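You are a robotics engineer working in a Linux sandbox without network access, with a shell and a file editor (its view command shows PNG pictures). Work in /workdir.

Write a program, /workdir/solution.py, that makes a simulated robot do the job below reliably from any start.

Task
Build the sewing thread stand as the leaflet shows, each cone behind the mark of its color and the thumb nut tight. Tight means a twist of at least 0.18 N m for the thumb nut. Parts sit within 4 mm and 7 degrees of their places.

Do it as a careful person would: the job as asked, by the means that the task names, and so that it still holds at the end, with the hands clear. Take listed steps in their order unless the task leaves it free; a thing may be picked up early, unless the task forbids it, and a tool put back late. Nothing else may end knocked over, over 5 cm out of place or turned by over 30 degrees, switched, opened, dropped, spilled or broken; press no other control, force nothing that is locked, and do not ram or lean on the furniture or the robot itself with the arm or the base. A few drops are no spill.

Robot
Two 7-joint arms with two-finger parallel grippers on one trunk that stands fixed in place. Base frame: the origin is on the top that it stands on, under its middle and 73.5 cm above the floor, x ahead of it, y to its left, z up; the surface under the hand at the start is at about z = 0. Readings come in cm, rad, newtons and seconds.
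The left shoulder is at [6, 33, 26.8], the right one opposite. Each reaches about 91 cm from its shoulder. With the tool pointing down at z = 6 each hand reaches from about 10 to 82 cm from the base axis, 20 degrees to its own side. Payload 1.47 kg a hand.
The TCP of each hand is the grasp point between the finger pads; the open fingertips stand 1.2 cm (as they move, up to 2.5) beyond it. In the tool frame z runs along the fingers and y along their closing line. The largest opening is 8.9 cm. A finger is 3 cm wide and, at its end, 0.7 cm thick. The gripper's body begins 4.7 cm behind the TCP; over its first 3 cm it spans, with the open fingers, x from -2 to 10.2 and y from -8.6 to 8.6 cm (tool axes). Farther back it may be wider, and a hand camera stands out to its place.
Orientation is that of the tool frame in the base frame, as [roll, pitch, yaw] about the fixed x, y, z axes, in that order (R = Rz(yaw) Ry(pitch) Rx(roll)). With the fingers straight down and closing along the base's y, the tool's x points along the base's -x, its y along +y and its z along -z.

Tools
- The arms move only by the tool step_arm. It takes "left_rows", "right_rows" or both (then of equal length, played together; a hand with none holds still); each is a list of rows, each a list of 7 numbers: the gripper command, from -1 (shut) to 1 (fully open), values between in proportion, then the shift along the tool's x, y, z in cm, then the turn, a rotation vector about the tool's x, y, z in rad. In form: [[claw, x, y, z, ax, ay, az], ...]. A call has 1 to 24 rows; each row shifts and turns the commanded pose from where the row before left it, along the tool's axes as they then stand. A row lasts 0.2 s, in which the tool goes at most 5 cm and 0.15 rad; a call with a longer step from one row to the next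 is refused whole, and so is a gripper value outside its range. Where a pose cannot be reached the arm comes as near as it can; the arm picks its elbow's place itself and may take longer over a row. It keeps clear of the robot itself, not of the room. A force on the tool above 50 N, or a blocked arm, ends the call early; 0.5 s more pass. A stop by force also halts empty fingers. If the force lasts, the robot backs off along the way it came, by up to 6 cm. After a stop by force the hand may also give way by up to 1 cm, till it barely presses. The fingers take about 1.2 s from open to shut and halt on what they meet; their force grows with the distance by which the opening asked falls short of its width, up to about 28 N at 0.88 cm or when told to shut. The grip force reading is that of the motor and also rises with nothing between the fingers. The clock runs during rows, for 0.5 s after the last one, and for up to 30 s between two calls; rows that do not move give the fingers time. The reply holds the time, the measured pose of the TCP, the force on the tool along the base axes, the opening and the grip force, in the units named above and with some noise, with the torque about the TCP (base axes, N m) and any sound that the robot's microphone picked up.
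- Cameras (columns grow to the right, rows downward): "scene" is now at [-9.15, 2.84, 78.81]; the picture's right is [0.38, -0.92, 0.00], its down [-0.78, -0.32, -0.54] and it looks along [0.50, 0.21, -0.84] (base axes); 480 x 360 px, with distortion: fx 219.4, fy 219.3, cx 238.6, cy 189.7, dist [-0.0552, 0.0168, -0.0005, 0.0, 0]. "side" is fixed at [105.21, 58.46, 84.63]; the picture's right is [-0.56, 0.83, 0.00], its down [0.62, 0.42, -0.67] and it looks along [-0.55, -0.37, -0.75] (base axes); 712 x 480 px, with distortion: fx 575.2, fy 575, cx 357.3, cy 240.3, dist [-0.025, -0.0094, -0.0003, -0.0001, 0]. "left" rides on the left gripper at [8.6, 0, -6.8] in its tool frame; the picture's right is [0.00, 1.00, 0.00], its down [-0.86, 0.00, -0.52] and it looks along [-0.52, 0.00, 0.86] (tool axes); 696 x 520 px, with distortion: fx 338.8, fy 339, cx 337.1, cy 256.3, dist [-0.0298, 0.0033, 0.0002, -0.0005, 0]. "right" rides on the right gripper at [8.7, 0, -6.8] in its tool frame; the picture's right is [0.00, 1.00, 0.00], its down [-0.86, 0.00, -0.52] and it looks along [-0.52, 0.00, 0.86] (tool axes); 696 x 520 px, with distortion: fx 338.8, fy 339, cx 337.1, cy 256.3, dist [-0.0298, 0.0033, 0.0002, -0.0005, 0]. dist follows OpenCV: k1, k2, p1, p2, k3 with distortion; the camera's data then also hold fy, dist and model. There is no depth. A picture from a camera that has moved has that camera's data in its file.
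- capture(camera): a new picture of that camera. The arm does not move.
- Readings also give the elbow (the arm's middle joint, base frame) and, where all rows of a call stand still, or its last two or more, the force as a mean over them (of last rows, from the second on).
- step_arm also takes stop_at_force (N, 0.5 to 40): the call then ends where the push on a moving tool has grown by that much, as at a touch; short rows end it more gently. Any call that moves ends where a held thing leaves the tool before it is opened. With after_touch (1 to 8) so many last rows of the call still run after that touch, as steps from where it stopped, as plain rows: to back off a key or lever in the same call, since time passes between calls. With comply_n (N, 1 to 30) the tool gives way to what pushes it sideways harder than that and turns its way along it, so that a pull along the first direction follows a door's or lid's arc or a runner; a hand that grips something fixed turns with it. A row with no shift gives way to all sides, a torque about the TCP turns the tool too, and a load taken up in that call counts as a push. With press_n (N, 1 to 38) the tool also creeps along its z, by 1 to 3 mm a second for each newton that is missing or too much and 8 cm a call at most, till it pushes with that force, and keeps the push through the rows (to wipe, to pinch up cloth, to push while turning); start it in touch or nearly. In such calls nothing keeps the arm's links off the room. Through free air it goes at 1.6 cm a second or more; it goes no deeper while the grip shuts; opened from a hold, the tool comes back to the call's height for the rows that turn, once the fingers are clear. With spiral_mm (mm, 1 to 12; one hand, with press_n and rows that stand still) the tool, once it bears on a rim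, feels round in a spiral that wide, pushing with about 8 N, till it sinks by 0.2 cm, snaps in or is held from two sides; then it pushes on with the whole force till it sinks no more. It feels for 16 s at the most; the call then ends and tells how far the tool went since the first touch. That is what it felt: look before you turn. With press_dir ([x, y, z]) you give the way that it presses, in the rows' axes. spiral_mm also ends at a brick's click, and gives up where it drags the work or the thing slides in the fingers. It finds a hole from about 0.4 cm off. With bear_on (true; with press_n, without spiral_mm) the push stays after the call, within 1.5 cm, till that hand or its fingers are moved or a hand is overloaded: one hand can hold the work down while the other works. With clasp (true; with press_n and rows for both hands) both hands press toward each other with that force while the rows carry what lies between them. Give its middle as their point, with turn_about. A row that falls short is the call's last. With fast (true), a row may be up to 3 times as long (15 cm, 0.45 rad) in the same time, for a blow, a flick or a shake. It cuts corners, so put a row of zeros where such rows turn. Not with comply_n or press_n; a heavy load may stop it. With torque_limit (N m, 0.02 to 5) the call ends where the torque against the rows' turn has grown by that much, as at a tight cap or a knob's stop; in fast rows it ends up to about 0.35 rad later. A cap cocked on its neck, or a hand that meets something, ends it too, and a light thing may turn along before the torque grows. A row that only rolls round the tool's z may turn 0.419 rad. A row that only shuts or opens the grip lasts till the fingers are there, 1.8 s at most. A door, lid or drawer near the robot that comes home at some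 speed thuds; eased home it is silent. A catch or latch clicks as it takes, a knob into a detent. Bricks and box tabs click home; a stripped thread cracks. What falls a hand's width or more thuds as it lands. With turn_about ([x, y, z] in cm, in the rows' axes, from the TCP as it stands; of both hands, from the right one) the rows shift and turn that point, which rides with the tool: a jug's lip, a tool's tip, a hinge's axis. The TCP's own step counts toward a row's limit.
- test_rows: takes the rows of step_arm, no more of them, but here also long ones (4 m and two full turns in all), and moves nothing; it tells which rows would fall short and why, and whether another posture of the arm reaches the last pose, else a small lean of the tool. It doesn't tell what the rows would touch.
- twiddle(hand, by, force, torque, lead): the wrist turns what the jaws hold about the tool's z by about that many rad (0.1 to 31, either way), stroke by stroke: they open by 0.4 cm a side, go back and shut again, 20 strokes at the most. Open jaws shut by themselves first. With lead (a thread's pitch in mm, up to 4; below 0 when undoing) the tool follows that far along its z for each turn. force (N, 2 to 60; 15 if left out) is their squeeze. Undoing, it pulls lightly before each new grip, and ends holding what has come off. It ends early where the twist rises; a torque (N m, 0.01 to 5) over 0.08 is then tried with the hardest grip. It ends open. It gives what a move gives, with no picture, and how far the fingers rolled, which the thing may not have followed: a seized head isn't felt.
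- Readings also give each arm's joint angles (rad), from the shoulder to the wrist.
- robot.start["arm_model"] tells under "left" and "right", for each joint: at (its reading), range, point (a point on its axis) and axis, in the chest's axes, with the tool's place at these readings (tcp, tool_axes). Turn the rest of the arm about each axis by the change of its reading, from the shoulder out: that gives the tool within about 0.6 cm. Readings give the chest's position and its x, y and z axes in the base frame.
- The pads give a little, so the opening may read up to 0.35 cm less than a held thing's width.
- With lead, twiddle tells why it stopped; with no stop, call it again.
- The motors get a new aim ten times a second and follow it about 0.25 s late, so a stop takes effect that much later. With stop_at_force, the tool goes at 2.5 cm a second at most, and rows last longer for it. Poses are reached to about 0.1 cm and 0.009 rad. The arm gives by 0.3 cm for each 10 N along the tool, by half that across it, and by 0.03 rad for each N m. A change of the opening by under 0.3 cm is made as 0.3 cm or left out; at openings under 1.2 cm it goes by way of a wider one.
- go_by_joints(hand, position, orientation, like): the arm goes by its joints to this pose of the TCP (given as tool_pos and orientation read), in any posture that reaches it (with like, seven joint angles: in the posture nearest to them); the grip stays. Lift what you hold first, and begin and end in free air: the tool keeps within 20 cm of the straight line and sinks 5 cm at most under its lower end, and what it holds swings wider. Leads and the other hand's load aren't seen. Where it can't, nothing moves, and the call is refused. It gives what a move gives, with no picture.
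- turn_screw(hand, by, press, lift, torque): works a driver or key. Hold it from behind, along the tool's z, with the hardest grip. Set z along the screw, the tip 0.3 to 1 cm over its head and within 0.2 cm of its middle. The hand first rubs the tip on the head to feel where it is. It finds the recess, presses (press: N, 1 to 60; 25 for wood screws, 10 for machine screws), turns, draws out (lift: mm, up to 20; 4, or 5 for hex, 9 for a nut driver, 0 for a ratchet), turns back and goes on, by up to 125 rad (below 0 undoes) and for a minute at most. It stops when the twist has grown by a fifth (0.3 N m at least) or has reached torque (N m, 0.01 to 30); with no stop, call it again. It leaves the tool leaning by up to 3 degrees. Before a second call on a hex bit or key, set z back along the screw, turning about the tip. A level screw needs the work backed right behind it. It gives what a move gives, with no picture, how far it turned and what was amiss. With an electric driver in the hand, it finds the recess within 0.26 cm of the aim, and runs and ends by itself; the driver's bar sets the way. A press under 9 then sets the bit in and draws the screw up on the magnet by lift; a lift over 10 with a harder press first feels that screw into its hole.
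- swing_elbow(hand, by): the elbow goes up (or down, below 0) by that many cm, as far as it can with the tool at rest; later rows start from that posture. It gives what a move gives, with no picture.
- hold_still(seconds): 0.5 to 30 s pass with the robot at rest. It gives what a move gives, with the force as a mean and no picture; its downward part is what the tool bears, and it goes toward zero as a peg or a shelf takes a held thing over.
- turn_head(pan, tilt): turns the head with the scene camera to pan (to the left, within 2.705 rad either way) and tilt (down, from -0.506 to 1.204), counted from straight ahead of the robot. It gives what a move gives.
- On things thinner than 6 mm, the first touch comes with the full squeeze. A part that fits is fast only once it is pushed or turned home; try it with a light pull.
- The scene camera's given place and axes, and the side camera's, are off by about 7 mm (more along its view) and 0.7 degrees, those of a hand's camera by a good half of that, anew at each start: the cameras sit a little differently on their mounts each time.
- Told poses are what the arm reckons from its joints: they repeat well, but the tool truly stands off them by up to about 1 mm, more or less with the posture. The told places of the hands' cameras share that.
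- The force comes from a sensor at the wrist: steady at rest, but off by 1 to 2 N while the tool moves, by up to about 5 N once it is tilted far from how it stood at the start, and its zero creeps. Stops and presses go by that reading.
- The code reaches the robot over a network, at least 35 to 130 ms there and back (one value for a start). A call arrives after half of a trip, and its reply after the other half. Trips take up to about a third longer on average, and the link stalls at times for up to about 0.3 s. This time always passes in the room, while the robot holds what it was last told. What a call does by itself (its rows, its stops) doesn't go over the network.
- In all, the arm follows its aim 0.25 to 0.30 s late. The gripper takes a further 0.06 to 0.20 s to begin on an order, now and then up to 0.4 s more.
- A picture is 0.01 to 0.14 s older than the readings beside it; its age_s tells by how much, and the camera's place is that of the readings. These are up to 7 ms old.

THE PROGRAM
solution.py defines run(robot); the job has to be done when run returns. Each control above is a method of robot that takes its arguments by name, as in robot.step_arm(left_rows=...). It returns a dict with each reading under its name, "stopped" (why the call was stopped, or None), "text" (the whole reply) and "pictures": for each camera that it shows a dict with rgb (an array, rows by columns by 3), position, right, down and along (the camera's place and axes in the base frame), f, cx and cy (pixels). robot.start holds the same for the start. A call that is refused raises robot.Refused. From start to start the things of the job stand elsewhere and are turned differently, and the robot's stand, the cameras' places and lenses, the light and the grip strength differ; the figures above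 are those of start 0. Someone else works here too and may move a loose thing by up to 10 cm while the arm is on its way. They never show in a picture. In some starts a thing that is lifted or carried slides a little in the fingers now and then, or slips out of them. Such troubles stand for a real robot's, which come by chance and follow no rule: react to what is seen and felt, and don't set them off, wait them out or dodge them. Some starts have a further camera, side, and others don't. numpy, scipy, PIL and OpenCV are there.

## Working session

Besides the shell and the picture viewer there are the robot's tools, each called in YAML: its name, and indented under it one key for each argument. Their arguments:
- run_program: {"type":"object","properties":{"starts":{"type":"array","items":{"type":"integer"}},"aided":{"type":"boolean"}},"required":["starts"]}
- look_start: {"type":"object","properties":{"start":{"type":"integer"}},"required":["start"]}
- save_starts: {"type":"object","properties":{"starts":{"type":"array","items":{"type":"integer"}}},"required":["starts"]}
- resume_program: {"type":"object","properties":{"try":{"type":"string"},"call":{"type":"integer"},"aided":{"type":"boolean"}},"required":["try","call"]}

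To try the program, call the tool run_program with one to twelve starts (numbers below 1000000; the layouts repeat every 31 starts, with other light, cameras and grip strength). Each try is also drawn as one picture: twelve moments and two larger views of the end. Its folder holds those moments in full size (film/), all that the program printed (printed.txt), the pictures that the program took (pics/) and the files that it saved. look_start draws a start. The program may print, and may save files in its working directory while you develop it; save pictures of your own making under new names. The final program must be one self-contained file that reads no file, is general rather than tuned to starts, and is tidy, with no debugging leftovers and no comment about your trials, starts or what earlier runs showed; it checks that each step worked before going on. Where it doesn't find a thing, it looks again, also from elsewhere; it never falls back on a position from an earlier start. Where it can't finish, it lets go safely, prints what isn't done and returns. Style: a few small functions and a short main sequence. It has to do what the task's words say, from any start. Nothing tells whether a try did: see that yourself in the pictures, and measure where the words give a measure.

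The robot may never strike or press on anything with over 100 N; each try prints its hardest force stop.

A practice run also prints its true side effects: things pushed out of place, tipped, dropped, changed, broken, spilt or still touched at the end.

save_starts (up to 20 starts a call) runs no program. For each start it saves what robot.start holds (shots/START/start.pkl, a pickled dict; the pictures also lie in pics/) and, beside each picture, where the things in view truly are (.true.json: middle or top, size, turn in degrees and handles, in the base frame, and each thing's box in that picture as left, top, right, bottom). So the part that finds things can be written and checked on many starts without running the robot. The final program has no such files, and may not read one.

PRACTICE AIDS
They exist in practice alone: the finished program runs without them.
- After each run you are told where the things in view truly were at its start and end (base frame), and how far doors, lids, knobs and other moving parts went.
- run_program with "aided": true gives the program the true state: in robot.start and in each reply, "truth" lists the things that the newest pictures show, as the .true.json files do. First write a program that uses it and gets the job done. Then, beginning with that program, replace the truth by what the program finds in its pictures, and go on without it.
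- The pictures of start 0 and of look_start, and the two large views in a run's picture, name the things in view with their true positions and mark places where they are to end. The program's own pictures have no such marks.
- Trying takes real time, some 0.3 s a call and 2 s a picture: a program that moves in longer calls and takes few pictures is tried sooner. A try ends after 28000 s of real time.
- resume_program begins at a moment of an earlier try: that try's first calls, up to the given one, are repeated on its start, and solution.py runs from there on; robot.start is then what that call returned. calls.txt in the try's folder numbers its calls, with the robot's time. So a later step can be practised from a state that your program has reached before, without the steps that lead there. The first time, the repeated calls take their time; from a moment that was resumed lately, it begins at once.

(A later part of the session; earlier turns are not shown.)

run_program:
  starts: [0,1,3,4,6,11,15,22,24,26,28,30]
  aided: true

```text
start 0: the program ran to its end; ended at 42 s after 42 calls; force stops 0; side effects: none; picture: runs/011_start0/film.png
truly, at the start (base frame, cm): thread stand foot middle [50.0, 10.6, 2.7], turned -180.0 degrees; mast middle [67.0, 8.5, 8.7], turned -180.0 degrees; spindle middle [34.0, 19.0, 4.9], turned -180.0 degrees; cone holder middle [85.4, 6.7, 2.5], turned 123.0 degrees; red mini cone middle [22.9, 7.1, 4.5], turned 104.0 degrees; spindle middle [29.5, 19.0, 4.9], turned -180.0 degrees; cone holder middle [52.4, 32.2, 1.6], turned 78.0 degrees; yellow mini cone middle [74.0, 8.5, 4.5], turned -180.0 degrees; spindle middle [25.0, 19.0, 4.9], turned -180.0 degrees; cone holder middle [12.7, 23.9, 2.5],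 turned -177.0 degrees; blue mini cone middle [32.2, 8.5, 4.5], turned -180.0 degrees; guide arm middle [74.5, 23.5, 2.5], turned -180.0 degrees; thumb nut middle [18.0, 22.0, 1.7], turned -180.0 degrees; thread stand leaflet middle [53.1, -11.6, 13.3], turned -168.0 degrees; thread stand parts board middle [50.0, 16.0, 1.6], turned -180.0 degrees
truly, at the end (base frame, cm): thread stand foot middle [50.0, 10.6, 2.7], turned -180.0 degrees; mast middle [67.0, 8.5, 8.7], turned -180.0 degrees; spindle middle [34.0, 19.0, 4.9], turned -180.0 degrees; cone holder middle [85.4, 6.7, 2.5], turned 123.0 degrees; red mini cone middle [22.9, 7.1, 4.5], turned 104.0 degrees; spindle middle [29.5, 19.0, 4.9], turned -180.0 degrees; cone holder middle [52.4, 32.2, 1.6], turned 78.0 degrees; yellow mini cone middle [74.0, 8.5, 4.5], turned -180.0 degrees; spindle middle [25.0, 19.0, 4.9], turned -180.0 degrees; cone holder middle [12.7, 23.9, 2.5], turned -177.0 degrees; blue mini cone middle [32.2, 8.5, 4.5], turned -180.0 degrees; guide arm middle [74.5, 23.5, 2.5], turned -180.0 degrees; thumb nut middle [18.0, 22.0, 1.7], turned -180.0 degrees; thread stand parts board middle [50.0, 16.0, 1.6], turned -180.0 degrees; thread stand leaflet middle [53.1, -11.6, 13.3], turned -168.0 degrees
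.66  0.01  1.58 -2.42] 
mv r [ 30 -33  42] err [0.13 0.06 0.08] 0.002 F [0.1, -0.1, 0.0] gap 8.88 t 4.2 q [ 0.54 -0.77 -0.27  2.08 -0.2   1.81 -2.85] 
go l [50.   10.88 30.91] err [ 0.08 -0.01 -0.01] 0.004 F [0.4, 0.0, 0.5] gap 8.88 t 6.7 q [ 0.59  0.19  0.    1.57 -0.26  1.56  2.19] 
go l [15.88 16.   28.91] err [-0.02  0.04 -0.  ] 0.004 F [-0.1, 0.1, 0.2] gap 8.88 t 9.0 q [ 1.34 -1.15  0.05  2.71 -0.26  1.52  1.37] 
go l [45.03 15.   26.24] err [ 0.02  0.04 -0.05] 0.009 F [0.1, -0.2, 0.1] gap 8.88 t 10.8 q [ 0.49 -0.41  0.02  2.48 -0.31  0.72  0.71] 
go l [70.53 14.   26.51] err [0.1  0.03 0.  ] 0.005 F [-0.3, 0.3, 0.0] gap 8.88 t 12.7 q [ 0.32  0.41 -0.    1.51 -0.16  0.85  0.4 ] 
go l [50.   21.2  23.52] err [0.   0.03 0.06] 0.006 F [-0.2, -0.3, -0.4] gap 8.88 t 16.1 q [-0.03 -0.06  0.02  2.17  0.69  1.14 -1.91] 
go l [24.99 23.71 26.71] err [ 0.01  0.05 -0.09] 0.005 F [-0.1, -0.3, 0.0] gap 8.88 t 18.1 q [ 0.12 -1.16 -0.03  2.79  0.31  1.42 -1.32] 
go l [70.3  22.67 26.24] err [0.06 0.01 0.01] 0.004 F [0.4, -0.3, -0.1] gap 8.88 t 20.8 q [ 0.04  0.49 -0.01  1.37  0.45  1.16 -1.35] 
go l [50. 20. 24.] err [ 0.02 -0.01 -0.01] 0.004 F [0.0, 0.2, 0.1] gap 8.88 t 24.5 q [ 0.3  -0.04 -0.01  2.06  0.    1.13  0.29] 
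(0, 0, 1) [49.99 19.98 22.99] [-1.59  2.   -2.  ] 25.3
(0, 0, 0) [49.97 19.99 22.99] [-1.59  2.   -2.  ] 26.1
(0, 0, 0) [49.97 19.99 22.99] [-1.59  2.   -2.  ] 26.9
(0, 0.05, 0) [50.   19.92 23.  ] [-1.59  2.   -2.  ] 27.7
(0, 0.05, 0) [50.   19.93 23.01] [-1.59  2.   -2.  ] 28.4
(0, 0.05, 0) [50.   19.93 23.01] [-1.59  2.   -2.  ] 29.2
(0, 0.05, 0) [50.05 19.83 22.98] [-1.59  2.   -2.  ] 30.0
(0, -0.05, 0) [50.05 19.84 22.98] [-1.59  2.   -2.  ] 30.8
(0, -0.05, 0) [49.99 19.93 22.98] [-1.59  2.   -2.  ] 31.6
(0, -0.05, 0) [49.98 19.92 22.97] [-1.59  2.   -2.  ] 32.4
(0, -0.05, 0) [49.96 20.04 22.98] [-1.59  2.   -2.  ] 33.1
(0, 0, 0.5) [49.99 20.   22.51] [-0.41  0.   -2.  ] 33.9
(0.1, 0, 0) [50.1  19.97 22.5 ] [-1.59  2.   -2.  ] 34.7
(-0.1, 0, 0) [49.97 20.02 22.49] [-1.59  2.   -2.  ] 35.5
(-0.1, 0, 0) [49.86 19.98 22.49] [-1.59  2.   -2.  ] 36.2
(0, 0, 0.5) [49.91 19.98 21.99] [-1.59  2.   -2.  ] 37.0
(0, 0, 0.5) [49.92 19.97 21.5 ] [-1.59  2.   -2.  ] 37.8
(0, 0, -0.5) [49.89 19.99 21.99] [-1.59  2.   -2.  ] 38.6
(0, 0, 0) [49.89 19.99 21.98] [-1.59  2.   -2.  ] 39.4
(0, 0.1, 0.5) [49.93 19.89 21.51] [-0.41  2.   -2.  ] 40.1
(0, -0.1, 0.3) [49.89 20.01 21.14] [-1.59  2.   -2.  ] 40.9
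(0, 0.1, 0.3) [49.93 19.89 20.93] [-1.59  2.   -2.  ] 41.7

start 1: the program ran to its end; ended at 24 s after 19 calls; force stops 0; side effects: none; picture: runs/011_start1/film.png
truly, at the start (base frame, cm): thread stand foot middle [51.5, 12.4, 2.7], turned -176.0 degrees; mast middle [68.6, 11.5, 8.7], turned -176.0 degrees; spindle middle [35.0, 19.8, 4.9], turned -176.0 degrees; cone holder middle [56.1, 24.7, 2.5], turned 34.0 degrees; red mini cone middle [23.6, 9.3, 4.5], turned 130.0 degrees; spindle middle [30.5, 19.5, 4.9], turned -176.0 degrees; cone holder middle [79.6, 20.0, 2.5], turned 30.0 degrees; yellow mini cone middle [79.9, 13.0, 4.5], turned -104.0 degrees; spindle middle [26.0, 19.2, 4.9], turned -176.0 degrees; cone holder middle [9.8, 16.9, 1.6], turned -76.0 degrees; blue mini cone middle [34.2, 7.7, 4.5], turned 85.0 degrees; guide arm middle [75.1, 27.0, 2.5], turned -176.0 degrees; thumb nut middle [18.8, 21.7, 1.7], turned -176.0 degrees; thread stand leaflet middle [52.2, -11.5, 13.3], turned 179.0 degrees; thread stand parts board middle [51.1, 17.9, 1.6], turned -176.0 degrees
truly, at the end (base frame, cm): thread stand foot middle [51.5, 12.4, 2.7], turned -176.0 degrees; mast middle [68.6, 11.5, 8.7], turned -176.0 degrees; spindle middle [35.0, 19.8, 4.9], turned -176.0 degrees; cone holder middle [56.1, 24.7, 2.5], turned 34.0 degrees; red mini cone middle [23.6, 9.3, 4.5], turned 130.0 degrees; spindle middle [30.5, 19.5, 4.9], turned -176.0 degrees; cone holder middle [79.6, 20.0, 2.5], turned 30.0 degrees; yellow mini cone middle [79.9, 13.0, 4.5], turned -104.0 degrees; spindle middle [26.0, 19.2, 4.9], turned -176.0 degrees; cone holder middle [9.8, 16.9, 1.6], turned -76.0 degrees; blue mini cone middle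 [34.2, 7.7, 4.5], turned 85.0 degrees; guide arm middle [75.1, 27.0, 2.5], turned -176.0 degrees; thumb nut middle [18.8, 21.7, 1.7], turned -176.0 degrees; thread stand parts board middle [51.1, 17.9, 1.6], turned -176.0 degrees; thread stand leaflet middle [52.2, -11.5, 13.3], turned 179.0 degrees
mv r [46.35 -0.06 40.  ] err [-0.02  0.01 -0.02] 0.0 F [0.5, 0.3, -0.3] gap 8.87 t 1.4 q [ 0.46  0.2   0.27  1.3  -0.05  1.64 -2.42] 
mv r [ 30 -33  42] err [0.01 0.05 0.01] 0.001 F [-0.1, 0.2, 0.2] gap 8.87 t 4.3 q [ 0.41 -0.76 -0.21  2.09 -0.15  1.79 -2.92] 
go l [50.   10.88 30.91] err [ 0.   -0.03 -0.02] 0.006 F [-0.1, 0.6, 0.1] gap 8.87 t 7.6 q [ 0.57  0.19  0.03  1.57 -0.26  1.56  2.2 ] 
go l [15.88 16.   28.91] err [-0.01  0.01 -0.02] 0.002 F [0.2, 0.0, 0.5] gap 8.87 t 10.1 q [ 1.35 -1.15  0.05  2.7  -0.26  1.52  1.37] 
go l [45.03 15.   26.24] err [ 0.02  0.02 -0.08] 0.006 F [0.0, 0.5, 0.0] gap 8.87 t 12.0 q [ 0.48 -0.41  0.02  2.48 -0.3   0.72  0.7 ] 
go l [70.53 14.   26.51] err [ 0.01  0.03 -0.03] 0.005 F [0.4, 0.7, 0.1] gap 8.87 t 14.0 q [ 0.31  0.41  0.01  1.51 -0.16  0.85  0.41] 
go l [50.   21.2  23.52] err [-0.03  0.02 -0.  ] 0.002 F [0.6, 0.5, 0.1] gap 8.87 t 17.6 q [-0.05 -0.06  0.04  2.17  0.69  1.14 -1.92] 
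go l [24.99 23.71 26.71] err [-0.04 -0.02 -0.06] 0.002 F [0.3, 0.5, 0.2] gap 8.87 t 19.8 q [ 0.12 -1.16 -0.03  2.78  0.31  1.42 -1.32] 
go l [70.3  22.67 26.24] err [ 0.01 -0.11 -0.01] 0.003 F [0.0, -0.1, 0.4] gap 8.87 t 22.5 q [ 0.04  0.48 -0.01  1.38  0.45  1.15 -1.35]

start 3: the program ran to its end; ended at 26 s after 19 calls; force stops 0; side effects: none; picture: runs/011_start3/film.png
truly, at the start (base frame, cm): thread stand foot middle [51.4, 10.8, 2.7], turned 177.0 degrees; mast middle [68.3, 7.9, 8.7], turned 177.0 degrees; spindle middle [35.8, 19.9, 4.9], turned 177.0 degrees; cone holder middle [86.1, 7.6, 2.5], turned 149.0 degrees; red mini cone middle [23.5, 8.6, 4.5], turned 179.0 degrees; spindle middle [31.3, 20.1, 4.9], turned 177.0 degrees; cone holder middle [61.0, 25.0, 2.5], turned -60.0 degrees; yellow mini cone middle [75.3, 7.6, 4.5], turned 177.0 degrees; spindle middle [26.8, 20.3, 4.9], turned 177.0 degrees; cone holder middle [4.1, 15.1, 1.6], turned 77.0 degrees; blue mini cone middle [33.5, 9.5, 4.5], turned 177.0 degrees; guide arm middle [76.5, 22.6, 2.5], turned 177.0 degrees; thumb nut middle [21.4, 25.0, 1.7], turned 0.0 degrees; thread stand leaflet middle [50.7, -10.7, 13.3], turned 178.0 degrees; thread stand parts board middle [51.7, 16.2, 1.6], turned 177.0 degrees
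truly, at the end (base frame, cm): thread stand foot middle [51.4, 10.8, 2.7], turned 177.0 degrees; mast middle [68.3, 7.9, 8.7], turned 177.0 degrees; spindle middle [35.8, 19.9, 4.9], turned 177.0 degrees; cone holder middle [86.1, 7.6, 2.5], turned 149.0 degrees; red mini cone middle [23.5, 8.6, 4.5], turned 179.0 degrees; spindle middle [31.3, 20.1, 4.9], turned 177.0 degrees; cone holder middle [61.0, 25.0, 2.5], turned -60.0 degrees; yellow mini cone middle [75.3, 7.6, 4.5], turned 177.0 degrees; spindle middle [26.8, 20.3, 4.9], turned 177.0 degrees; cone holder middle [4.1, 15.1, 1.6], turned 77.0 degrees; blue mini cone middle [33.5, 9.5, 4.5], turned 177.0 degrees; guide arm middle [76.5, 22.6, 2.5], turned 177.0 degrees; thumb nut middle [21.4, 25.0, 1.7], turned 0.0 degrees; thread stand parts board middle [51.7, 16.2, 1.6], turned 177.0 degrees; thread stand leaflet middle [50.7, -10.7, 13.3], turned 178.0 degrees
mv r [38.86 -4.72 40.  ] err [ 0.   -0.07 -0.05] 0.0 F [-0.2, 0.1, -0.5] gap 8.88 t 1.0 q [ 0.64 -0.13  0.07  1.69  0.01  1.58 -2.44] 
mv r [ 30 -33  42] err [0.   0.04 0.07] 0.0 F [0.1, 0.1, -0.2] gap 8.88 t 4.0 q [ 0.53 -0.78 -0.27  2.09 -0.19  1.81 -2.85] 
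go l [50.   10.88 30.91] err [0.01 0.07 0.03] 0.003 F [0.4, -0.2, 0.1] gap 8.88 t 10.4 q [ 0.63  0.18 -0.05  1.58 -0.25  1.56  2.19] 
go l [15.88 16.   28.91] err [-0.03 -0.01 -0.02] 0.006 F [0.4, -0.3, 0.3] gap 8.88 t 12.8 q [ 1.34 -1.16  0.05  2.71 -0.26  1.52  1.37] 
go l [45.03 15.   26.24] err [ 0.05  0.01 -0.02] 0.007 F [0.4, -0.4, 0.2] gap 8.88 t 14.6 q [ 0.49 -0.41  0.02  2.48 -0.31  0.72  0.7 ] 
go l [70.53 14.   26.51] err [ 0.05 -0.02 -0.09] 0.002 F [0.2, -1.2, 0.1] gap 8.88 t 16.6 q [ 0.32  0.41  0.    1.52 -0.16  0.85  0.4 ] 
go l [50.   21.2  23.52] err [-0.04  0.04  0.01] 0.005 F [-0.1, -0.2, 0.4] gap 8.88 t 20.1 q [ 0.01 -0.06 -0.02  2.18  0.69  1.13 -1.91] 
go l [24.99 23.71 26.71] err [-0.01  0.05 -0.03] 0.005 F [-0.2, -0.1, 0.5] gap 8.88 t 22.2 q [ 0.12 -1.16 -0.03  2.79  0.31  1.42 -1.32] 
go l [70.3  22.67 26.24] err [0.04 0.   0.01] 0.004 F [0.1, -0.3, 0.3] gap 8.88 t 24.9 q [ 0.03  0.48 -0.    1.38  0.44  1.15 -1.35]

start 4: the program ran to its end; ended at 22 s after 19 calls; force stops 0; side effects: none; picture: runs/011_start4/film.png
truly, at the start (base frame, cm): thread stand foot middle [50.0, 10.6, 2.7], turned -180.0 degrees; mast middle [67.0, 8.5, 8.7], turned -180.0 degrees; spindle middle [34.0, 19.0, 4.9], turned -180.0 degrees; cone holder middle [86.6, 9.8, 2.5], turned -11.0 degrees; red mini cone middle [24.5, 8.5, 4.5], turned -180.0 degrees; spindle middle [29.5, 19.0, 4.9], turned -180.0 degrees; cone holder middle [70.6, 29.0, 2.2], turned 165.0 degrees; yellow mini cone middle [78.8, 10.1, 4.5], turned -39.0 degrees; spindle middle [25.0, 19.0, 4.9], turned -180.0 degrees; cone holder middle [36.6, 32.2, 1.6], turned -28.0 degrees; blue mini cone middle [32.2, 8.5, 4.5], turned -180.0 degrees; guide arm middle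 [74.5, 23.5, 2.5], turned -180.0 degrees; thumb nut middle [16.3, 16.9, 1.7], turned 162.0 degrees; thread stand leaflet middle [51.5, -10.7, 13.3], turned -174.0 degrees; thread stand parts board middle [50.0, 16.0, 1.6], turned -180.0 degrees
truly, at the end (base frame, cm): thread stand foot middle [50.0, 10.6, 2.7], turned -180.0 degrees; mast middle [67.0, 8.5, 8.7], turned -180.0 degrees; spindle middle [34.0, 19.0, 4.9], turned -180.0 degrees; cone holder middle [86.6, 9.8, 2.5], turned -11.0 degrees; red mini cone middle [24.5, 8.5, 4.5], turned -180.0 degrees; spindle middle [29.5, 19.0, 4.9], turned -180.0 degrees; cone holder middle [70.6, 29.0, 2.2], turned 165.0 degrees; yellow mini cone middle [78.8, 10.1, 4.5], turned -39.0 degrees; spindle middle [25.0, 19.0, 4.9], turned -180.0 degrees; cone holder middle [36.6, 32.2, 1.6], turned -28.0 degrees; blue mini cone middle [32.2, 8.5, 4.5], turned -180.0 degrees; guide arm middle [74.5, 23.5, 2.5], turned -180.0 degrees; thumb nut middle [16.3, 16.9, 1.7], turned 162.0 degrees; thread stand parts board middle [50.0, 16.0, 1.6], turned -180.0 degrees; thread stand leaflet middle [51.5, -10.7, 13.3], turned -174.0 degrees
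mv r [46.02 -4.99 40.  ] err [-0.04 -0.05 -0.09] 0.0 F [0.1, 0.0, -0.3] gap 8.88 t 1.4 q [ 0.52  0.07  0.1   1.47 -0.01  1.61 -2.53] 
mv r [ 30 -33  42] err [0.1  0.   0.08] 0.002 F [-0.1, 0.1, 0.1] gap 8.88 t 4.0 q [ 0.48 -0.76 -0.25  2.08 -0.17  1.8  -2.88] 
go l [50.   10.88 30.91] err [ 0.03 -0.03 -0.03] 0.004 F [0.1, 0.3, 0.1] gap 8.88 t 6.4 q [ 0.57  0.19  0.03  1.57 -0.27  1.56  2.2 ] 
go l [15.88 16.   28.91] err [-0.05  0.05 -0.04] 0.004 F [0.1, 0.1, 0.1] gap 8.88 t 8.8 q [ 1.34 -1.15  0.05  2.7  -0.26  1.52  1.37] 
go l [45.03 15.   26.24] err [-0.    0.02 -0.04] 0.005 F [0.1, -0.2, 0.0] gap 8.88 t 10.6 q [ 0.49 -0.41  0.02  2.48 -0.3   0.71  0.7 ] 
go l [70.53 14.   26.51] err [0.04 0.05 0.06] 0.005 F [-0.3, 0.5, 0.3] gap 8.88 t 12.5 q [ 0.32  0.41  0.    1.51 -0.15  0.85  0.39] 
go l [50.   21.2  23.52] err [0.04 0.04 0.03] 0.003 F [0.5, 0.0, 0.1] gap 8.88 t 15.9 q [-0.04 -0.06  0.03  2.17  0.68  1.14 -1.91] 
go l [24.99 23.71 26.71] err [-0.07  0.06 -0.01] 0.002 F [0.3, -0.1, 0.1] gap 8.88 t 18.0 q [ 0.12 -1.16 -0.03  2.78  0.31  1.42 -1.32] 
go l [70.3  22.67 26.24] err [ 0.07 -0.04 -0.02] 0.004 F [0.2, -0.2, -0.1] gap 8.88 t 20.7 q [ 0.04  0.48 -0.01  1.38  0.45  1.15 -1.35]

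start 6: the program ran to its end; ended at 21 s after 19 calls; force stops 0; side effects: none; picture: runs/011_start6/film.png
truly, at the start (base frame, cm): thread stand foot middle [48.9, 20.9, 2.6], turned 76.0 degrees; mast middle [67.0, 8.5, 8.7], turned -180.0 degrees; spindle middle [34.0, 19.0, 4.9], turned -180.0 degrees; cone holder middle [87.3, 14.9, 2.5], turned -60.0 degrees; red mini cone middle [24.5, 8.5, 4.5], turned -180.0 degrees; spindle middle [29.5, 19.0, 4.9], turned -180.0 degrees; cone holder middle [73.0, 32.8, 1.6], turned 111.0 degrees; yellow mini cone middle [76.8, 9.4, 4.5], turned 162.0 degrees; spindle middle [25.0, 19.0, 4.9], turned -180.0 degrees; cone holder middle [22.0, 29.6, 2.1], turned -69.0 degrees; blue mini cone middle [32.2, 8.5, 4.5], turned -180.0 degrees; guide arm middle [74.5, 23.5, 2.5], turned -180.0 degrees; thumb nut middle [18.0, 22.0, 1.7], turned -180.0 degrees; cream pillowcase middle [56.5, -61.6, 14.8], its own corners [[74.9, -49.8, 14.5], [74.2, -49.9, 14.7], [74.3, -49.7, 14.9], [74.7, -50.5, 14.9]], 28% lying open; ironing board middle [66.1, -62.0, -29.6], turned -180.0 degrees; thread stand parts board middle [50.0, 16.0, 1.6], turned -180.0 degrees
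truly, at the end (base frame, cm): thread stand foot middle [48.9, 20.9, 2.6], turned 76.0 degrees; mast middle [67.0, 8.5, 8.7], turned -180.0 degrees; spindle middle [34.0, 19.0, 4.9], turned -180.0 degrees; cone holder middle [87.3, 14.9, 2.5], turned -60.0 degrees; red mini cone middle [24.5, 8.5, 4.5], turned -180.0 degrees; spindle middle [29.5, 19.0, 4.9], turned -180.0 degrees; cone holder middle [73.0, 32.8, 1.6], turned 111.0 degrees; yellow mini cone middle [76.8, 9.4, 4.5], turned 162.0 degrees; spindle middle [25.0, 19.0, 4.9], turned -180.0 degrees; cone holder middle [22.0, 29.6, 2.1], turned -69.0 degrees; blue mini cone middle [32.2, 8.5, 4.5], turned -180.0 degrees; guide arm middle [74.5, 23.5, 2.5], turned -180.0 degrees; thumb nut middle [18.0, 22.0, 1.7], turned -180.0 degrees; thread stand parts board middle [50.0, 16.0, 1.6], turned -180.0 degrees; thread stand leaflet middle [51.1, -8.4, 13.3], turned 179.0 degrees
mv r [ 44.23 -45.09  40.  ] err [-0.02 -0.03  0.03] 0.0 F [-0.4, -0.2, -0.3] gap 8.88 t 1.2 q [-1.08 -0.3   0.62  1.79  0.18  1.6   2.67] 
mv r [ 30 -33  42] err [-0.02  0.02 -0.07] 0.004 F [-0.3, -0.2, -0.1] gap 8.88 t 2.8 q [-0.92 -0.89  0.43  2.08  0.34  1.88  2.62] 
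go l [50.   10.88 30.91] err [ 0.05 -0.02 -0.03] 0.004 F [-0.3, 0.0, 0.0] gap 8.88 t 5.3 q [ 0.58  0.19  0.02  1.57 -0.26  1.56  2.19] 
go l [15.88 16.   28.91] err [-0.03  0.03 -0.03] 0.006 F [0.0, 0.1, 0.2] gap 8.88 t 7.6 q [ 1.34 -1.16  0.06  2.71 -0.26  1.52  1.37] 
go l [45.03 15.   26.24] err [0.01 0.05 0.03] 0.005 F [-0.3, 0.0, -0.1] gap 8.88 t 9.5 q [ 0.49 -0.41  0.01  2.48 -0.31  0.71  0.7 ] 
go l [70.53 14.   26.51] err [-0.01  0.07 -0.05] 0.004 F [0.1, -0.1, -0.4] gap 8.88 t 11.5 q [ 0.31  0.41  0.01  1.52 -0.16  0.85  0.4 ] 
go l [50.   21.2  23.52] err [ 0.02  0.06 -0.04] 0.004 F [0.3, 0.1, 0.1] gap 8.88 t 15.0 q [-0.04 -0.06  0.04  2.17  0.68  1.13 -1.91] 
go l [24.99 23.71 26.71] err [-0.04 -0.01 -0.03] 0.003 F [0.2, 0.1, 0.1] gap 8.88 t 17.1 q [ 0.12 -1.16 -0.03  2.78  0.31  1.42 -1.32] 
go l [70.3  22.67 26.24] err [ 0.06  0.03 -0.02] 0.003 F [0.3, 0.2, 0.1] gap 8.88 t 19.8 q [ 0.03  0.48  0.    1.38  0.45  1.15 -1.35]

start 11: the program ran to its end; ended at 24 s after 19 calls; force stops 0; side effects: none; picture: runs/011_start11/film.png
truly, at the start (base frame, cm): thread stand foot middle [50.6, 20.5, 2.6], turned 109.0 degrees; mast middle [68.0, 7.5, 8.7], turned 179.0 degrees; spindle middle [35.2, 18.7, 4.9], turned 179.0 degrees; cone holder middle [85.1, 7.5, 2.5], turned -39.0 degrees; red mini cone middle [25.5, 8.4, 4.5], turned 179.0 degrees; spindle middle [30.7, 18.8, 4.9], turned 179.0 degrees; cone holder middle [70.0, 32.6, 1.6], turned 160.0 degrees; yellow mini cone middle [76.0, 5.5, 4.5], turned -167.0 degrees; spindle middle [26.2, 18.9, 4.9], turned 179.0 degrees; cone holder middle [28.6, 28.3, 2.3], turned -153.0 degrees; blue mini cone middle [35.0, 7.4, 4.5], turned 92.0 degrees; guide arm middle [75.8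, 22.3, 2.5], turned 179.0 degrees; thumb nut middle [19.3, 22.0, 1.7], turned 179.0 degrees; thread stand leaflet middle [47.2, -11.5, 13.3], turned 175.0 degrees; thread stand parts board middle [51.1, 15.3, 1.6], turned 179.0 degrees
truly, at the end (base frame, cm): thread stand foot middle [50.6, 20.5, 2.6], turned 109.0 degrees; mast middle [68.0, 7.5, 8.7], turned 179.0 degrees; spindle middle [35.2, 18.7, 4.9], turned 179.0 degrees; cone holder middle [85.1, 7.5, 2.5], turned -39.0 degrees; red mini cone middle [25.5, 8.4, 4.5], turned 179.0 degrees; spindle middle [30.7, 18.8, 4.9], turned 179.0 degrees; cone holder middle [70.0, 32.6, 1.6], turned 160.0 degrees; yellow mini cone middle [76.0, 5.5, 4.5], turned -167.0 degrees; spindle middle [26.2, 18.9, 4.9], turned 179.0 degrees; cone holder middle [28.6, 28.3, 2.3], turned -153.0 degrees; blue mini cone middle [35.0, 7.4, 4.5], turned 92.0 degrees; guide arm middle [75.8, 22.3, 2.5], turned 179.0 degrees; thumb nut middle [19.3, 22.0, 1.7], turned 179.0 degrees; thread stand parts board middle [51.1, 15.3, 1.6], turned 179.0 degrees; thread stand leaflet middle [47.2, -11.5, 13.3], turned 175.0 degrees
mv r [46.29  0.68 40.  ] err [-0.03 -0.02  0.02] 0.0 F [-0.1, 0.2, -0.2] gap 8.88 t 1.6 q [ 0.52  0.22  0.21  1.28 -0.04  1.65 -2.42] 
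mv r [ 30 -33  42] err [0.07 0.02 0.05] 0.0 F [-0.3, 0.0, -0.3] gap 8.88 t 4.9 q [ 0.43 -0.76 -0.22  2.09 -0.15  1.8  -2.91] 
go l [50.   10.88 30.91] err [-0.03 -0.07  0.01] 0.003 F [-0.2, 0.1, 0.4] gap 8.88 t 7.0 q [ 0.59  0.18  0.01  1.58 -0.26  1.56  2.19] 
go l [15.88 16.   28.91] err [-0.02  0.03 -0.04] 0.006 F [-0.1, 0.1, 0.0] gap 8.88 t 9.5 q [ 1.35 -1.16  0.05  2.71 -0.26  1.52  1.37] 
go l [45.03 15.   26.24] err [ 0.02 -0.01 -0.03] 0.004 F [0.3, 0.2, -0.2] gap 8.88 t 11.4 q [ 0.48 -0.41  0.02  2.48 -0.3   0.71  0.7 ] 
go l [70.53 14.   26.51] err [ 0.02 -0.02  0.03] 0.004 F [-0.1, 0.1, -0.1] gap 8.88 t 13.4 q [ 0.32  0.41 -0.    1.51 -0.16  0.85  0.4 ] 
go l [50.   21.2  23.52] err [ 0.    0.04 -0.01] 0.004 F [0.3, 0.1, -0.4] gap 8.88 t 17.0 q [ 0.01 -0.06 -0.02  2.17  0.68  1.14 -1.91] 
go l [24.99 23.71 26.71] err [-0.    0.02 -0.01] 0.003 F [0.1, 0.0, -0.2] gap 8.88 t 19.2 q [ 0.12 -1.16 -0.03  2.78  0.31  1.42 -1.32] 
go l [70.3  22.67 26.24] err [ 0.03 -0.03 -0.04] 0.003 F [0.1, -0.2, -0.2] gap 8.88 t 22.1 q [ 0.04  0.48 -0.01  1.38  0.45  1.15 -1.35]

start 15: the program ran to its end; ended at 24 s after 19 calls; force stops 0; side effects: none; picture: runs/011_start15/film.png
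truly, at the start (base frame, cm): thread stand foot middle [52.7, 19.1, 2.6], turned 84.0 degrees; mast middle [71.9, 8.0, 8.7], turned -180.0 degrees; spindle middle [38.9, 18.3, 4.9], turned -180.0 degrees; cone holder middle [66.9, 33.0, 1.6], turned 29.0 degrees; red mini cone middle [29.4, 7.8, 4.5], turned -180.0 degrees; spindle middle [34.4, 18.3, 4.9], turned -180.0 degrees; cone holder middle [69.2, 16.1, 2.5], turned -33.0 degrees; yellow mini cone middle [78.9, 8.0, 4.5], turned -180.0 degrees; spindle middle [29.9, 18.3, 4.9], turned -180.0 degrees; cone holder middle [35.1, 26.7, 2.5], turned -103.0 degrees; blue mini cone middle [37.1, 7.8, 4.5], turned -180.0 degrees; guide arm middle [79.4, 23.0, 2.5], turned -180.0 degrees; thumb nut middle [22.9, 21.3, 1.7], turned -180.0 degrees; thread stand leaflet middle [52.5, -7.8, 13.3], turned 180.0 degrees; thread stand parts board middle [54.9, 15.4, 1.6], turned -180.0 degrees
truly, at the end (base frame, cm): thread stand foot middle [52.7, 19.1, 2.6], turned 84.0 degrees; mast middle [71.9, 8.0, 8.7], turned -180.0 degrees; spindle middle [38.9, 18.3, 4.9], turned -180.0 degrees; cone holder middle [66.9, 33.0, 1.6], turned 29.0 degrees; red mini cone middle [29.4, 7.8, 4.5], turned -180.0 degrees; spindle middle [34.4, 18.3, 4.9], turned -180.0 degrees; cone holder middle [69.2, 16.1, 2.5], turned -33.0 degrees; yellow mini cone middle [78.9, 8.0, 4.5], turned -180.0 degrees; spindle middle [29.9, 18.3, 4.9], turned -180.0 degrees; cone holder middle [35.1, 26.7, 2.5], turned -103.0 degrees; blue mini cone middle [37.1, 7.8, 4.5], turned -180.0 degrees; guide arm middle [79.4, 23.0, 2.5], turned -180.0 degrees; thumb nut middle [22.9, 21.3, 1.7], turned -180.0 degrees; thread stand parts board middle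 [54.9, 15.4, 1.6], turned -180.0 degrees; thread stand leaflet middle [52.5, -7.8, 13.3], turned 180.0 degrees
mv r [46.06  4.8  40.  ] err [-0.01 -0.06  0.  ] 0.002 F [0.4, 0.0, -0.3] gap 8.88 t 1.4 q [ 0.68  0.33  0.1   1.13 -0.03  1.69 -2.37] 
mv r [ 30 -33  42] err [0.08 0.13 0.1 ] 0.002 F [0.2, 0.0, -0.4] gap 8.88 t 5.0 q [ 0.51 -0.77 -0.26  2.08 -0.18  1.8  -2.86] 
go l [50.   10.88 30.91] err [ 0.03 -0.04  0.03] 0.002 F [-0.2, 0.2, -0.2] gap 8.88 t 7.6 q [ 0.59  0.18  0.    1.57 -0.26  1.56  2.19] 
go l [15.88 16.   28.91] err [ 0.    0.04 -0.06] 0.004 F [0.0, 0.4, 0.0] gap 8.88 t 10.0 q [ 1.35 -1.15  0.05  2.71 -0.26  1.52  1.37] 
go l [45.03 15.   26.24] err [ 0.01 -0.03  0.  ] 0.006 F [0.1, 0.3, 0.1] gap 8.88 t 11.9 q [ 0.49 -0.41  0.02  2.48 -0.3   0.71  0.69] 
go l [70.53 14.   26.51] err [ 0.03  0.06 -0.06] 0.004 F [0.1, 0.2, -0.3] gap 8.88 t 14.0 q [ 0.33  0.41 -0.01  1.52 -0.15  0.85  0.4 ] 
go l [50.   21.2  23.52] err [ 0.03 -0.04 -0.03] 0.004 F [0.2, -0.1, 0.9] gap 8.88 t 17.4 q [-0.01 -0.06  0.    2.17  0.69  1.14 -1.92] 
go l [24.99 23.71 26.71] err [-0.02  0.02 -0.03] 0.005 F [0.6, -0.1, 0.4] gap 8.88 t 19.5 q [ 0.12 -1.16 -0.03  2.79  0.31  1.42 -1.32] 
go l [70.3  22.67 26.24] err [-0.   -0.01 -0.03] 0.002 F [0.3, 0.0, 0.4] gap 8.88 t 22.4 q [ 0.04  0.48 -0.01  1.38  0.45  1.15 -1.35]

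start 22: the program ran to its end; ended at 23 s after 19 calls; force stops 0; side effects: none; picture: runs/011_start22/film.png
truly, at the start (base frame, cm): thread stand foot middle [50.0, 10.5, 2.7], turned -180.0 degrees; mast middle [67.0, 8.5, 8.7], turned -180.0 degrees; spindle middle [34.0, 19.0, 4.9], turned -180.0 degrees; cone holder middle [65.2, 33.4, 1.6], turned 159.0 degrees; red mini cone middle [19.9, 7.1, 4.5], turned 45.0 degrees; spindle middle [29.5, 19.0, 4.9], turned -180.0 degrees; cone holder middle [46.9, 25.2, 2.5], turned 160.0 degrees; yellow mini cone middle [74.0, 8.5, 4.5], turned -180.0 degrees; spindle middle [25.0, 19.0, 4.9], turned -180.0 degrees; cone holder middle [34.0, 33.0, 1.6], turned 65.0 degrees; blue mini cone middle [32.2, 8.5, 4.5], turned -180.0 degrees; guide arm middle [74.5, 23.5, 2.5], turned -180.0 degrees; thumb nut middle [16.1, 21.4, 1.7], turned -32.0 degrees; thread stand leaflet middle [47.7, -9.8, 13.3], turned 177.0 degrees; thread stand parts board middle [50.0, 16.0, 1.6], turned -180.0 degrees
truly, at the end (base frame, cm): thread stand foot middle [50.0, 10.5, 2.7], turned -180.0 degrees; mast middle [67.0, 8.5, 8.7], turned -180.0 degrees; spindle middle [34.0, 19.0, 4.9], turned -180.0 degrees; cone holder middle [65.2, 33.4, 1.6], turned 159.0 degrees; red mini cone middle [19.9, 7.1, 4.5], turned 45.0 degrees; spindle middle [29.5, 19.0, 4.9], turned -180.0 degrees; cone holder middle [46.9, 25.2, 2.5], turned 160.0 degrees; yellow mini cone middle [74.0, 8.5, 4.5], turned -180.0 degrees; spindle middle [25.0, 19.0, 4.9], turned -180.0 degrees; cone holder middle [34.0, 33.0, 1.6], turned 65.0 degrees; blue mini cone middle [32.2, 8.5, 4.5], turned -180.0 degrees; guide arm middle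 [74.5, 23.5, 2.5], turned -180.0 degrees; thumb nut middle [16.1, 21.4, 1.7], turned -32.0 degrees; thread stand parts board middle [50.0, 16.0, 1.6], turned -180.0 degrees; thread stand leaflet middle [47.7, -9.8, 13.3], turned 177.0 degrees
mv r [46.3   0.29 40.  ] err [-0.01  0.01  0.02] 0.0 F [0.0, 0.1, 0.0] gap 8.87 t 1.6 q [ 0.52  0.21  0.21  1.29 -0.04  1.65 -2.42] 
mv r [ 30 -33  42] err [-0.03  0.02 -0.06] 0.0 F [0.1, 0.0, -0.2] gap 8.87 t 4.4 q [ 0.44 -0.76 -0.22  2.09 -0.16  1.8  -2.9 ] 
go l [50.   10.88 30.91] err [ 0.01 -0.07  0.01] 0.004 F [0.2, 0.2, 0.2] gap 8.87 t 6.8 q [ 0.58  0.19  0.02  1.57 -0.26  1.56  2.2 ] 
go l [15.88 16.   28.91] err [-0.03  0.05 -0.03] 0.005 F [-0.2, -0.1, 0.4] gap 8.87 t 9.2 q [ 1.34 -1.15  0.05  2.71 -0.26  1.52  1.37] 
go l [45.03 15.   26.24] err [-0.01  0.01  0.05] 0.004 F [0.3, -0.2, 0.2] gap 8.87 t 11.2 q [ 0.49 -0.41  0.02  2.48 -0.31  0.71  0.7 ] 
go l [70.53 14.   26.51] err [ 0.06 -0.01 -0.02] 0.003 F [-0.2, -0.1, 0.0] gap 8.87 t 13.2 q [ 0.32  0.41  0.    1.51 -0.15  0.85  0.4 ] 
go l [50.   21.2  23.52] err [ 0.01  0.01 -0.02] 0.003 F [0.2, -0.1, 0.1] gap 8.87 t 16.8 q [-0.05 -0.06  0.04  2.17  0.69  1.14 -1.92] 
go l [24.99 23.71 26.71] err [-0.07  0.05 -0.08] 0.002 F [-0.3, 0.3, -0.2] gap 8.87 t 18.9 q [ 0.12 -1.16 -0.03  2.78  0.31  1.42 -1.32] 
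go l [70.3  22.67 26.24] err [-0.    0.   -0.04] 0.004 F [-0.2, -0.4, 0.3] gap 8.87 t 21.7 q [ 0.04  0.48 -0.01  1.38  0.45  1.15 -1.35]

start 24: the program ran to its end; ended at 26 s after 19 calls; force stops 0; side effects: none; picture: runs/011_start24/film.png
truly, at the start (base frame, cm): thread stand foot middle [50.5, 12.5, 2.7], turned -178.0 degrees; mast middle [67.6, 11.2, 8.7], turned -178.0 degrees; spindle middle [34.1, 20.3, 4.9], turned -178.0 degrees; cone holder middle [87.1, 10.7, 2.5], turned -97.0 degrees; red mini cone middle [22.4, 9.1, 4.5], turned -153.0 degrees; spindle middle [29.6, 20.1, 4.9], turned -178.0 degrees; cone holder middle [50.7, 29.7, 2.5], turned -63.0 degrees; yellow mini cone middle [74.6, 11.5, 4.5], turned -178.0 degrees; spindle middle [25.2, 19.9, 4.9], turned -178.0 degrees; cone holder middle [40.8, 30.1, 2.3], turned 42.0 degrees; blue mini cone middle [32.0, 9.9, 4.5], turned -43.0 degrees; guide arm middle [74.4, 26.5, 2.5], turned -178.0 degrees; thumb nut middle [18.0, 22.6, 1.7], turned -178.0 degrees; thread stand leaflet middle [52.0, -11.5, 13.3], turned -177.0 degrees; thread stand parts board middle [50.3, 18.0, 1.6], turned -178.0 degrees
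truly, at the end (base frame, cm): thread stand foot middle [50.5, 12.5, 2.7], turned -178.0 degrees; mast middle [67.6, 11.2, 8.7], turned -178.0 degrees; spindle middle [34.1, 20.3, 4.9], turned -178.0 degrees; cone holder middle [87.1, 10.7, 2.5], turned -97.0 degrees; red mini cone middle [22.4, 9.1, 4.5], turned -153.0 degrees; spindle middle [29.6, 20.1, 4.9], turned -178.0 degrees; cone holder middle [50.7, 29.7, 2.5], turned -63.0 degrees; yellow mini cone middle [74.6, 11.5, 4.5], turned -178.0 degrees; spindle middle [25.2, 19.9, 4.9], turned -178.0 degrees; cone holder middle [40.8, 30.1, 2.3], turned 42.0 degrees; blue mini cone middle [32.0, 9.9, 4.5], turned -43.0 degrees; guide arm middle [74.4, 26.5, 2.5], turned -178.0 degrees; thumb nut middle [18.0, 22.6, 1.7], turned -178.0 degrees; thread stand parts board middle [50.3, 18.0, 1.6], turned -178.0 degrees; thread stand leaflet middle [52.0, -11.5, 13.3], turned -177.0 degrees
mv r [46.28  1.64 40.  ] err [-0.02 -0.03 -0.07] 0.0 F [-0.1, -0.1, 0.2] gap 8.88 t 1.2 q [ 0.56  0.24  0.18  1.25 -0.04  1.66 -2.4 ] 
mv r [ 30 -33  42] err [0.03 0.01 0.  ] 0.004 F [0.3, 0.1, 0.1] gap 8.88 t 3.8 q [ 0.51 -0.77 -0.26  2.09 -0.18  1.8  -2.87] 
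go l [50.   10.88 30.91] err [-0.02 -0.03  0.03] 0.004 F [0.0, 0.2, 0.1] gap 8.88 t 10.0 q [ 0.6   0.18 -0.01  1.58 -0.26  1.56  2.19] 
go l [15.88 16.   28.91] err [ 0.01 -0.02 -0.07] 0.006 F [-0.2, 0.0, 0.1] gap 8.88 t 12.3 q [ 1.34 -1.15  0.05  2.71 -0.26  1.52  1.37] 
go l [45.03 15.   26.24] err [ 0.03  0.04 -0.08] 0.006 F [0.1, -0.2, -0.5] gap 8.88 t 14.2 q [ 0.49 -0.41  0.02  2.48 -0.3   0.71  0.7 ] 
go l [70.53 14.   26.51] err [ 0.05  0.04 -0.02] 0.005 F [0.1, 0.1, 0.0] gap 8.88 t 16.3 q [ 0.31  0.41  0.01  1.51 -0.15  0.85  0.39] 
go l [50.   21.2  23.52] err [ 0.    0.02 -0.04] 0.004 F [0.5, -0.7, -0.7] gap 8.88 t 19.8 q [ 0.01 -0.06 -0.01  2.18  0.69  1.13 -1.92] 
go l [24.99 23.71 26.71] err [-0.04 -0.03  0.04] 0.002 F [0.1, -0.7, 0.0] gap 8.88 t 21.9 q [ 0.12 -1.16 -0.03  2.78  0.31  1.42 -1.32] 
go l [70.3  22.67 26.24] err [ 0.06 -0.03 -0.02] 0.001 F [0.1, -0.4, -0.3] gap 8.88 t 24.6 q [ 0.03  0.48 -0.    1.38  0.45  1.15 -1.35]

start 26: the program ran to its end; ended at 23 s after 19 calls; force stops 0; side effects: none; picture: runs/011_start26/film.png
truly, at the start (base frame, cm): thread stand foot middle [51.7, 9.3, 2.7], turned 180.0 degrees; mast middle [68.7, 7.2, 8.7], turned 180.0 degrees; spindle middle [35.8, 17.8, 4.9], turned 180.0 degrees; cone holder middle [59.1, 23.9, 2.5], turned 71.0 degrees; red mini cone middle [26.2, 7.4, 4.5], turned 180.0 degrees; spindle middle [31.3, 17.9, 4.9], turned 180.0 degrees; cone holder middle [40.4, 33.1, 1.6], turned -82.0 degrees; yellow mini cone middle [80.7, 6.2, 4.5], turned 65.0 degrees; spindle middle [26.8, 17.9, 4.9], turned 180.0 degrees; cone holder middle [18.3, 2.3, 2.3], turned 9.0 degrees; blue mini cone middle [33.9, 7.4, 4.5], turned 180.0 degrees; guide arm middle [76.3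, 22.1, 2.5], turned 180.0 degrees; thumb nut middle [21.1, 13.8, 1.7], turned -85.0 degrees; thread stand leaflet middle [48.6, -11.3, 13.3], turned 180.0 degrees; thread stand parts board middle [51.7, 14.8, 1.6], turned 180.0 degrees
truly, at the end (base frame, cm): thread stand foot middle [51.7, 9.3, 2.7], turned 180.0 degrees; mast middle [68.7, 7.2, 8.7], turned 180.0 degrees; spindle middle [35.8, 17.8, 4.9], turned 180.0 degrees; cone holder middle [59.1, 23.9, 2.5], turned 71.0 degrees; red mini cone middle [26.2, 7.4, 4.5], turned 180.0 degrees; spindle middle [31.3, 17.9, 4.9], turned 180.0 degrees; cone holder middle [40.4, 33.1, 1.6], turned -82.0 degrees; yellow mini cone middle [80.7, 6.2, 4.5], turned 65.0 degrees; spindle middle [26.8, 17.9, 4.9], turned 180.0 degrees; cone holder middle [18.3, 2.3, 2.3], turned 9.0 degrees; blue mini cone middle [33.9, 7.4, 4.5], turned 180.0 degrees; guide arm middle [76.3, 22.1, 2.5], turned 180.0 degrees; thumb nut middle [21.1, 13.8, 1.7], turned -85.0 degrees; thread stand parts board middle [51.7, 14.8, 1.6], turned 180.0 degrees; thread stand leaflet middle [48.6, -11.3, 13.3], turned 180.0 degrees
mv r [46.11 -3.87 40.  ] err [-0.06 -0.04 -0.06] 0.002 F [-0.1, -0.1, -0.3] gap 8.88 t 1.0 q [ 0.49  0.1   0.14  1.44 -0.01  1.61 -2.5 ] 
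mv r [ 30 -33  42] err [0.16 0.04 0.06] 0.002 F [-0.1, -0.1, -0.1] gap 8.88 t 4.2 q [ 0.45 -0.76 -0.23  2.09 -0.16  1.8  -2.9 ] 
go l [50.   10.88 30.91] err [ 0.01 -0.06  0.02] 0.005 F [0.0, 0.3, 0.2] gap 8.88 t 6.8 q [ 0.58  0.19  0.01  1.57 -0.26  1.56  2.19] 
go l [15.88 16.   28.91] err [ 0.    0.01 -0.02] 0.003 F [0.2, 0.1, 0.0] gap 8.88 t 9.2 q [ 1.34 -1.15  0.05  2.7  -0.26  1.52  1.37] 
go l [45.03 15.   26.24] err [ 0.06 -0.03 -0.02] 0.004 F [-0.3, 0.3, -0.1] gap 8.88 t 11.0 q [ 0.49 -0.41  0.02  2.48 -0.3   0.71  0.7 ] 
go l [70.53 14.   26.51] err [ 0.08 -0.04 -0.03] 0.003 F [-0.2, -0.2, -0.1] gap 8.88 t 12.9 q [ 0.32  0.41 -0.    1.51 -0.16  0.85  0.4 ] 
go l [50.   21.2  23.52] err [0.02 0.02 0.01] 0.004 F [0.2, -0.2, 0.5] gap 8.88 t 16.4 q [ 0.02 -0.06 -0.02  2.17  0.68  1.13 -1.91] 
go l [24.99 23.71 26.71] err [-0.01  0.02  0.01] 0.001 F [0.2, -0.2, 0.2] gap 8.88 t 18.6 q [ 0.12 -1.15 -0.03  2.78  0.31  1.42 -1.32] 
go l [70.3  22.67 26.24] err [0.02 0.03 0.  ] 0.002 F [0.0, 0.1, 0.5] gap 8.88 t 21.4 q [ 0.04  0.48 -0.01  1.38  0.45  1.15 -1.35]

start 28: the program ran to its end; ended at 27 s after 19 calls; force stops 0; side effects: none; picture: runs/011_start28/film.png
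truly, at the start (base frame, cm): thread stand foot middle [50.1, 23.0, 2.7], turned 44.0 degrees; mast middle [66.9, 8.3, 8.7], turned 178.0 degrees; spindle middle [34.2, 19.7, 4.9], turned 178.0 degrees; cone holder middle [85.9, 7.1, 2.5], turned -76.0 degrees; red mini cone middle [24.4, 9.5, 4.5], turned 178.0 degrees; spindle middle [29.7, 19.8, 4.9], turned 178.0 degrees; cone holder middle [43.6, 5.6, 2.5], turned 94.0 degrees; yellow mini cone middle [78.7, 7.5, 4.5], turned -19.0 degrees; spindle middle [25.2, 19.9, 4.9], turned 178.0 degrees; cone holder middle [8.6, 12.8, 1.6], turned -55.0 degrees; blue mini cone middle [32.1, 9.2, 4.5], turned 178.0 degrees; guide arm middle [74.8, 23.0, 2.5], turned 178.0 degrees; thumb nut middle [18.4, 14.7, 1.7], turned -164.0 degrees; thread stand leaflet middle [47.1, -11.5, 13.3], turned -178.0 degrees; thread stand parts board middle [50.1, 16.2, 1.6], turned 178.0 degrees
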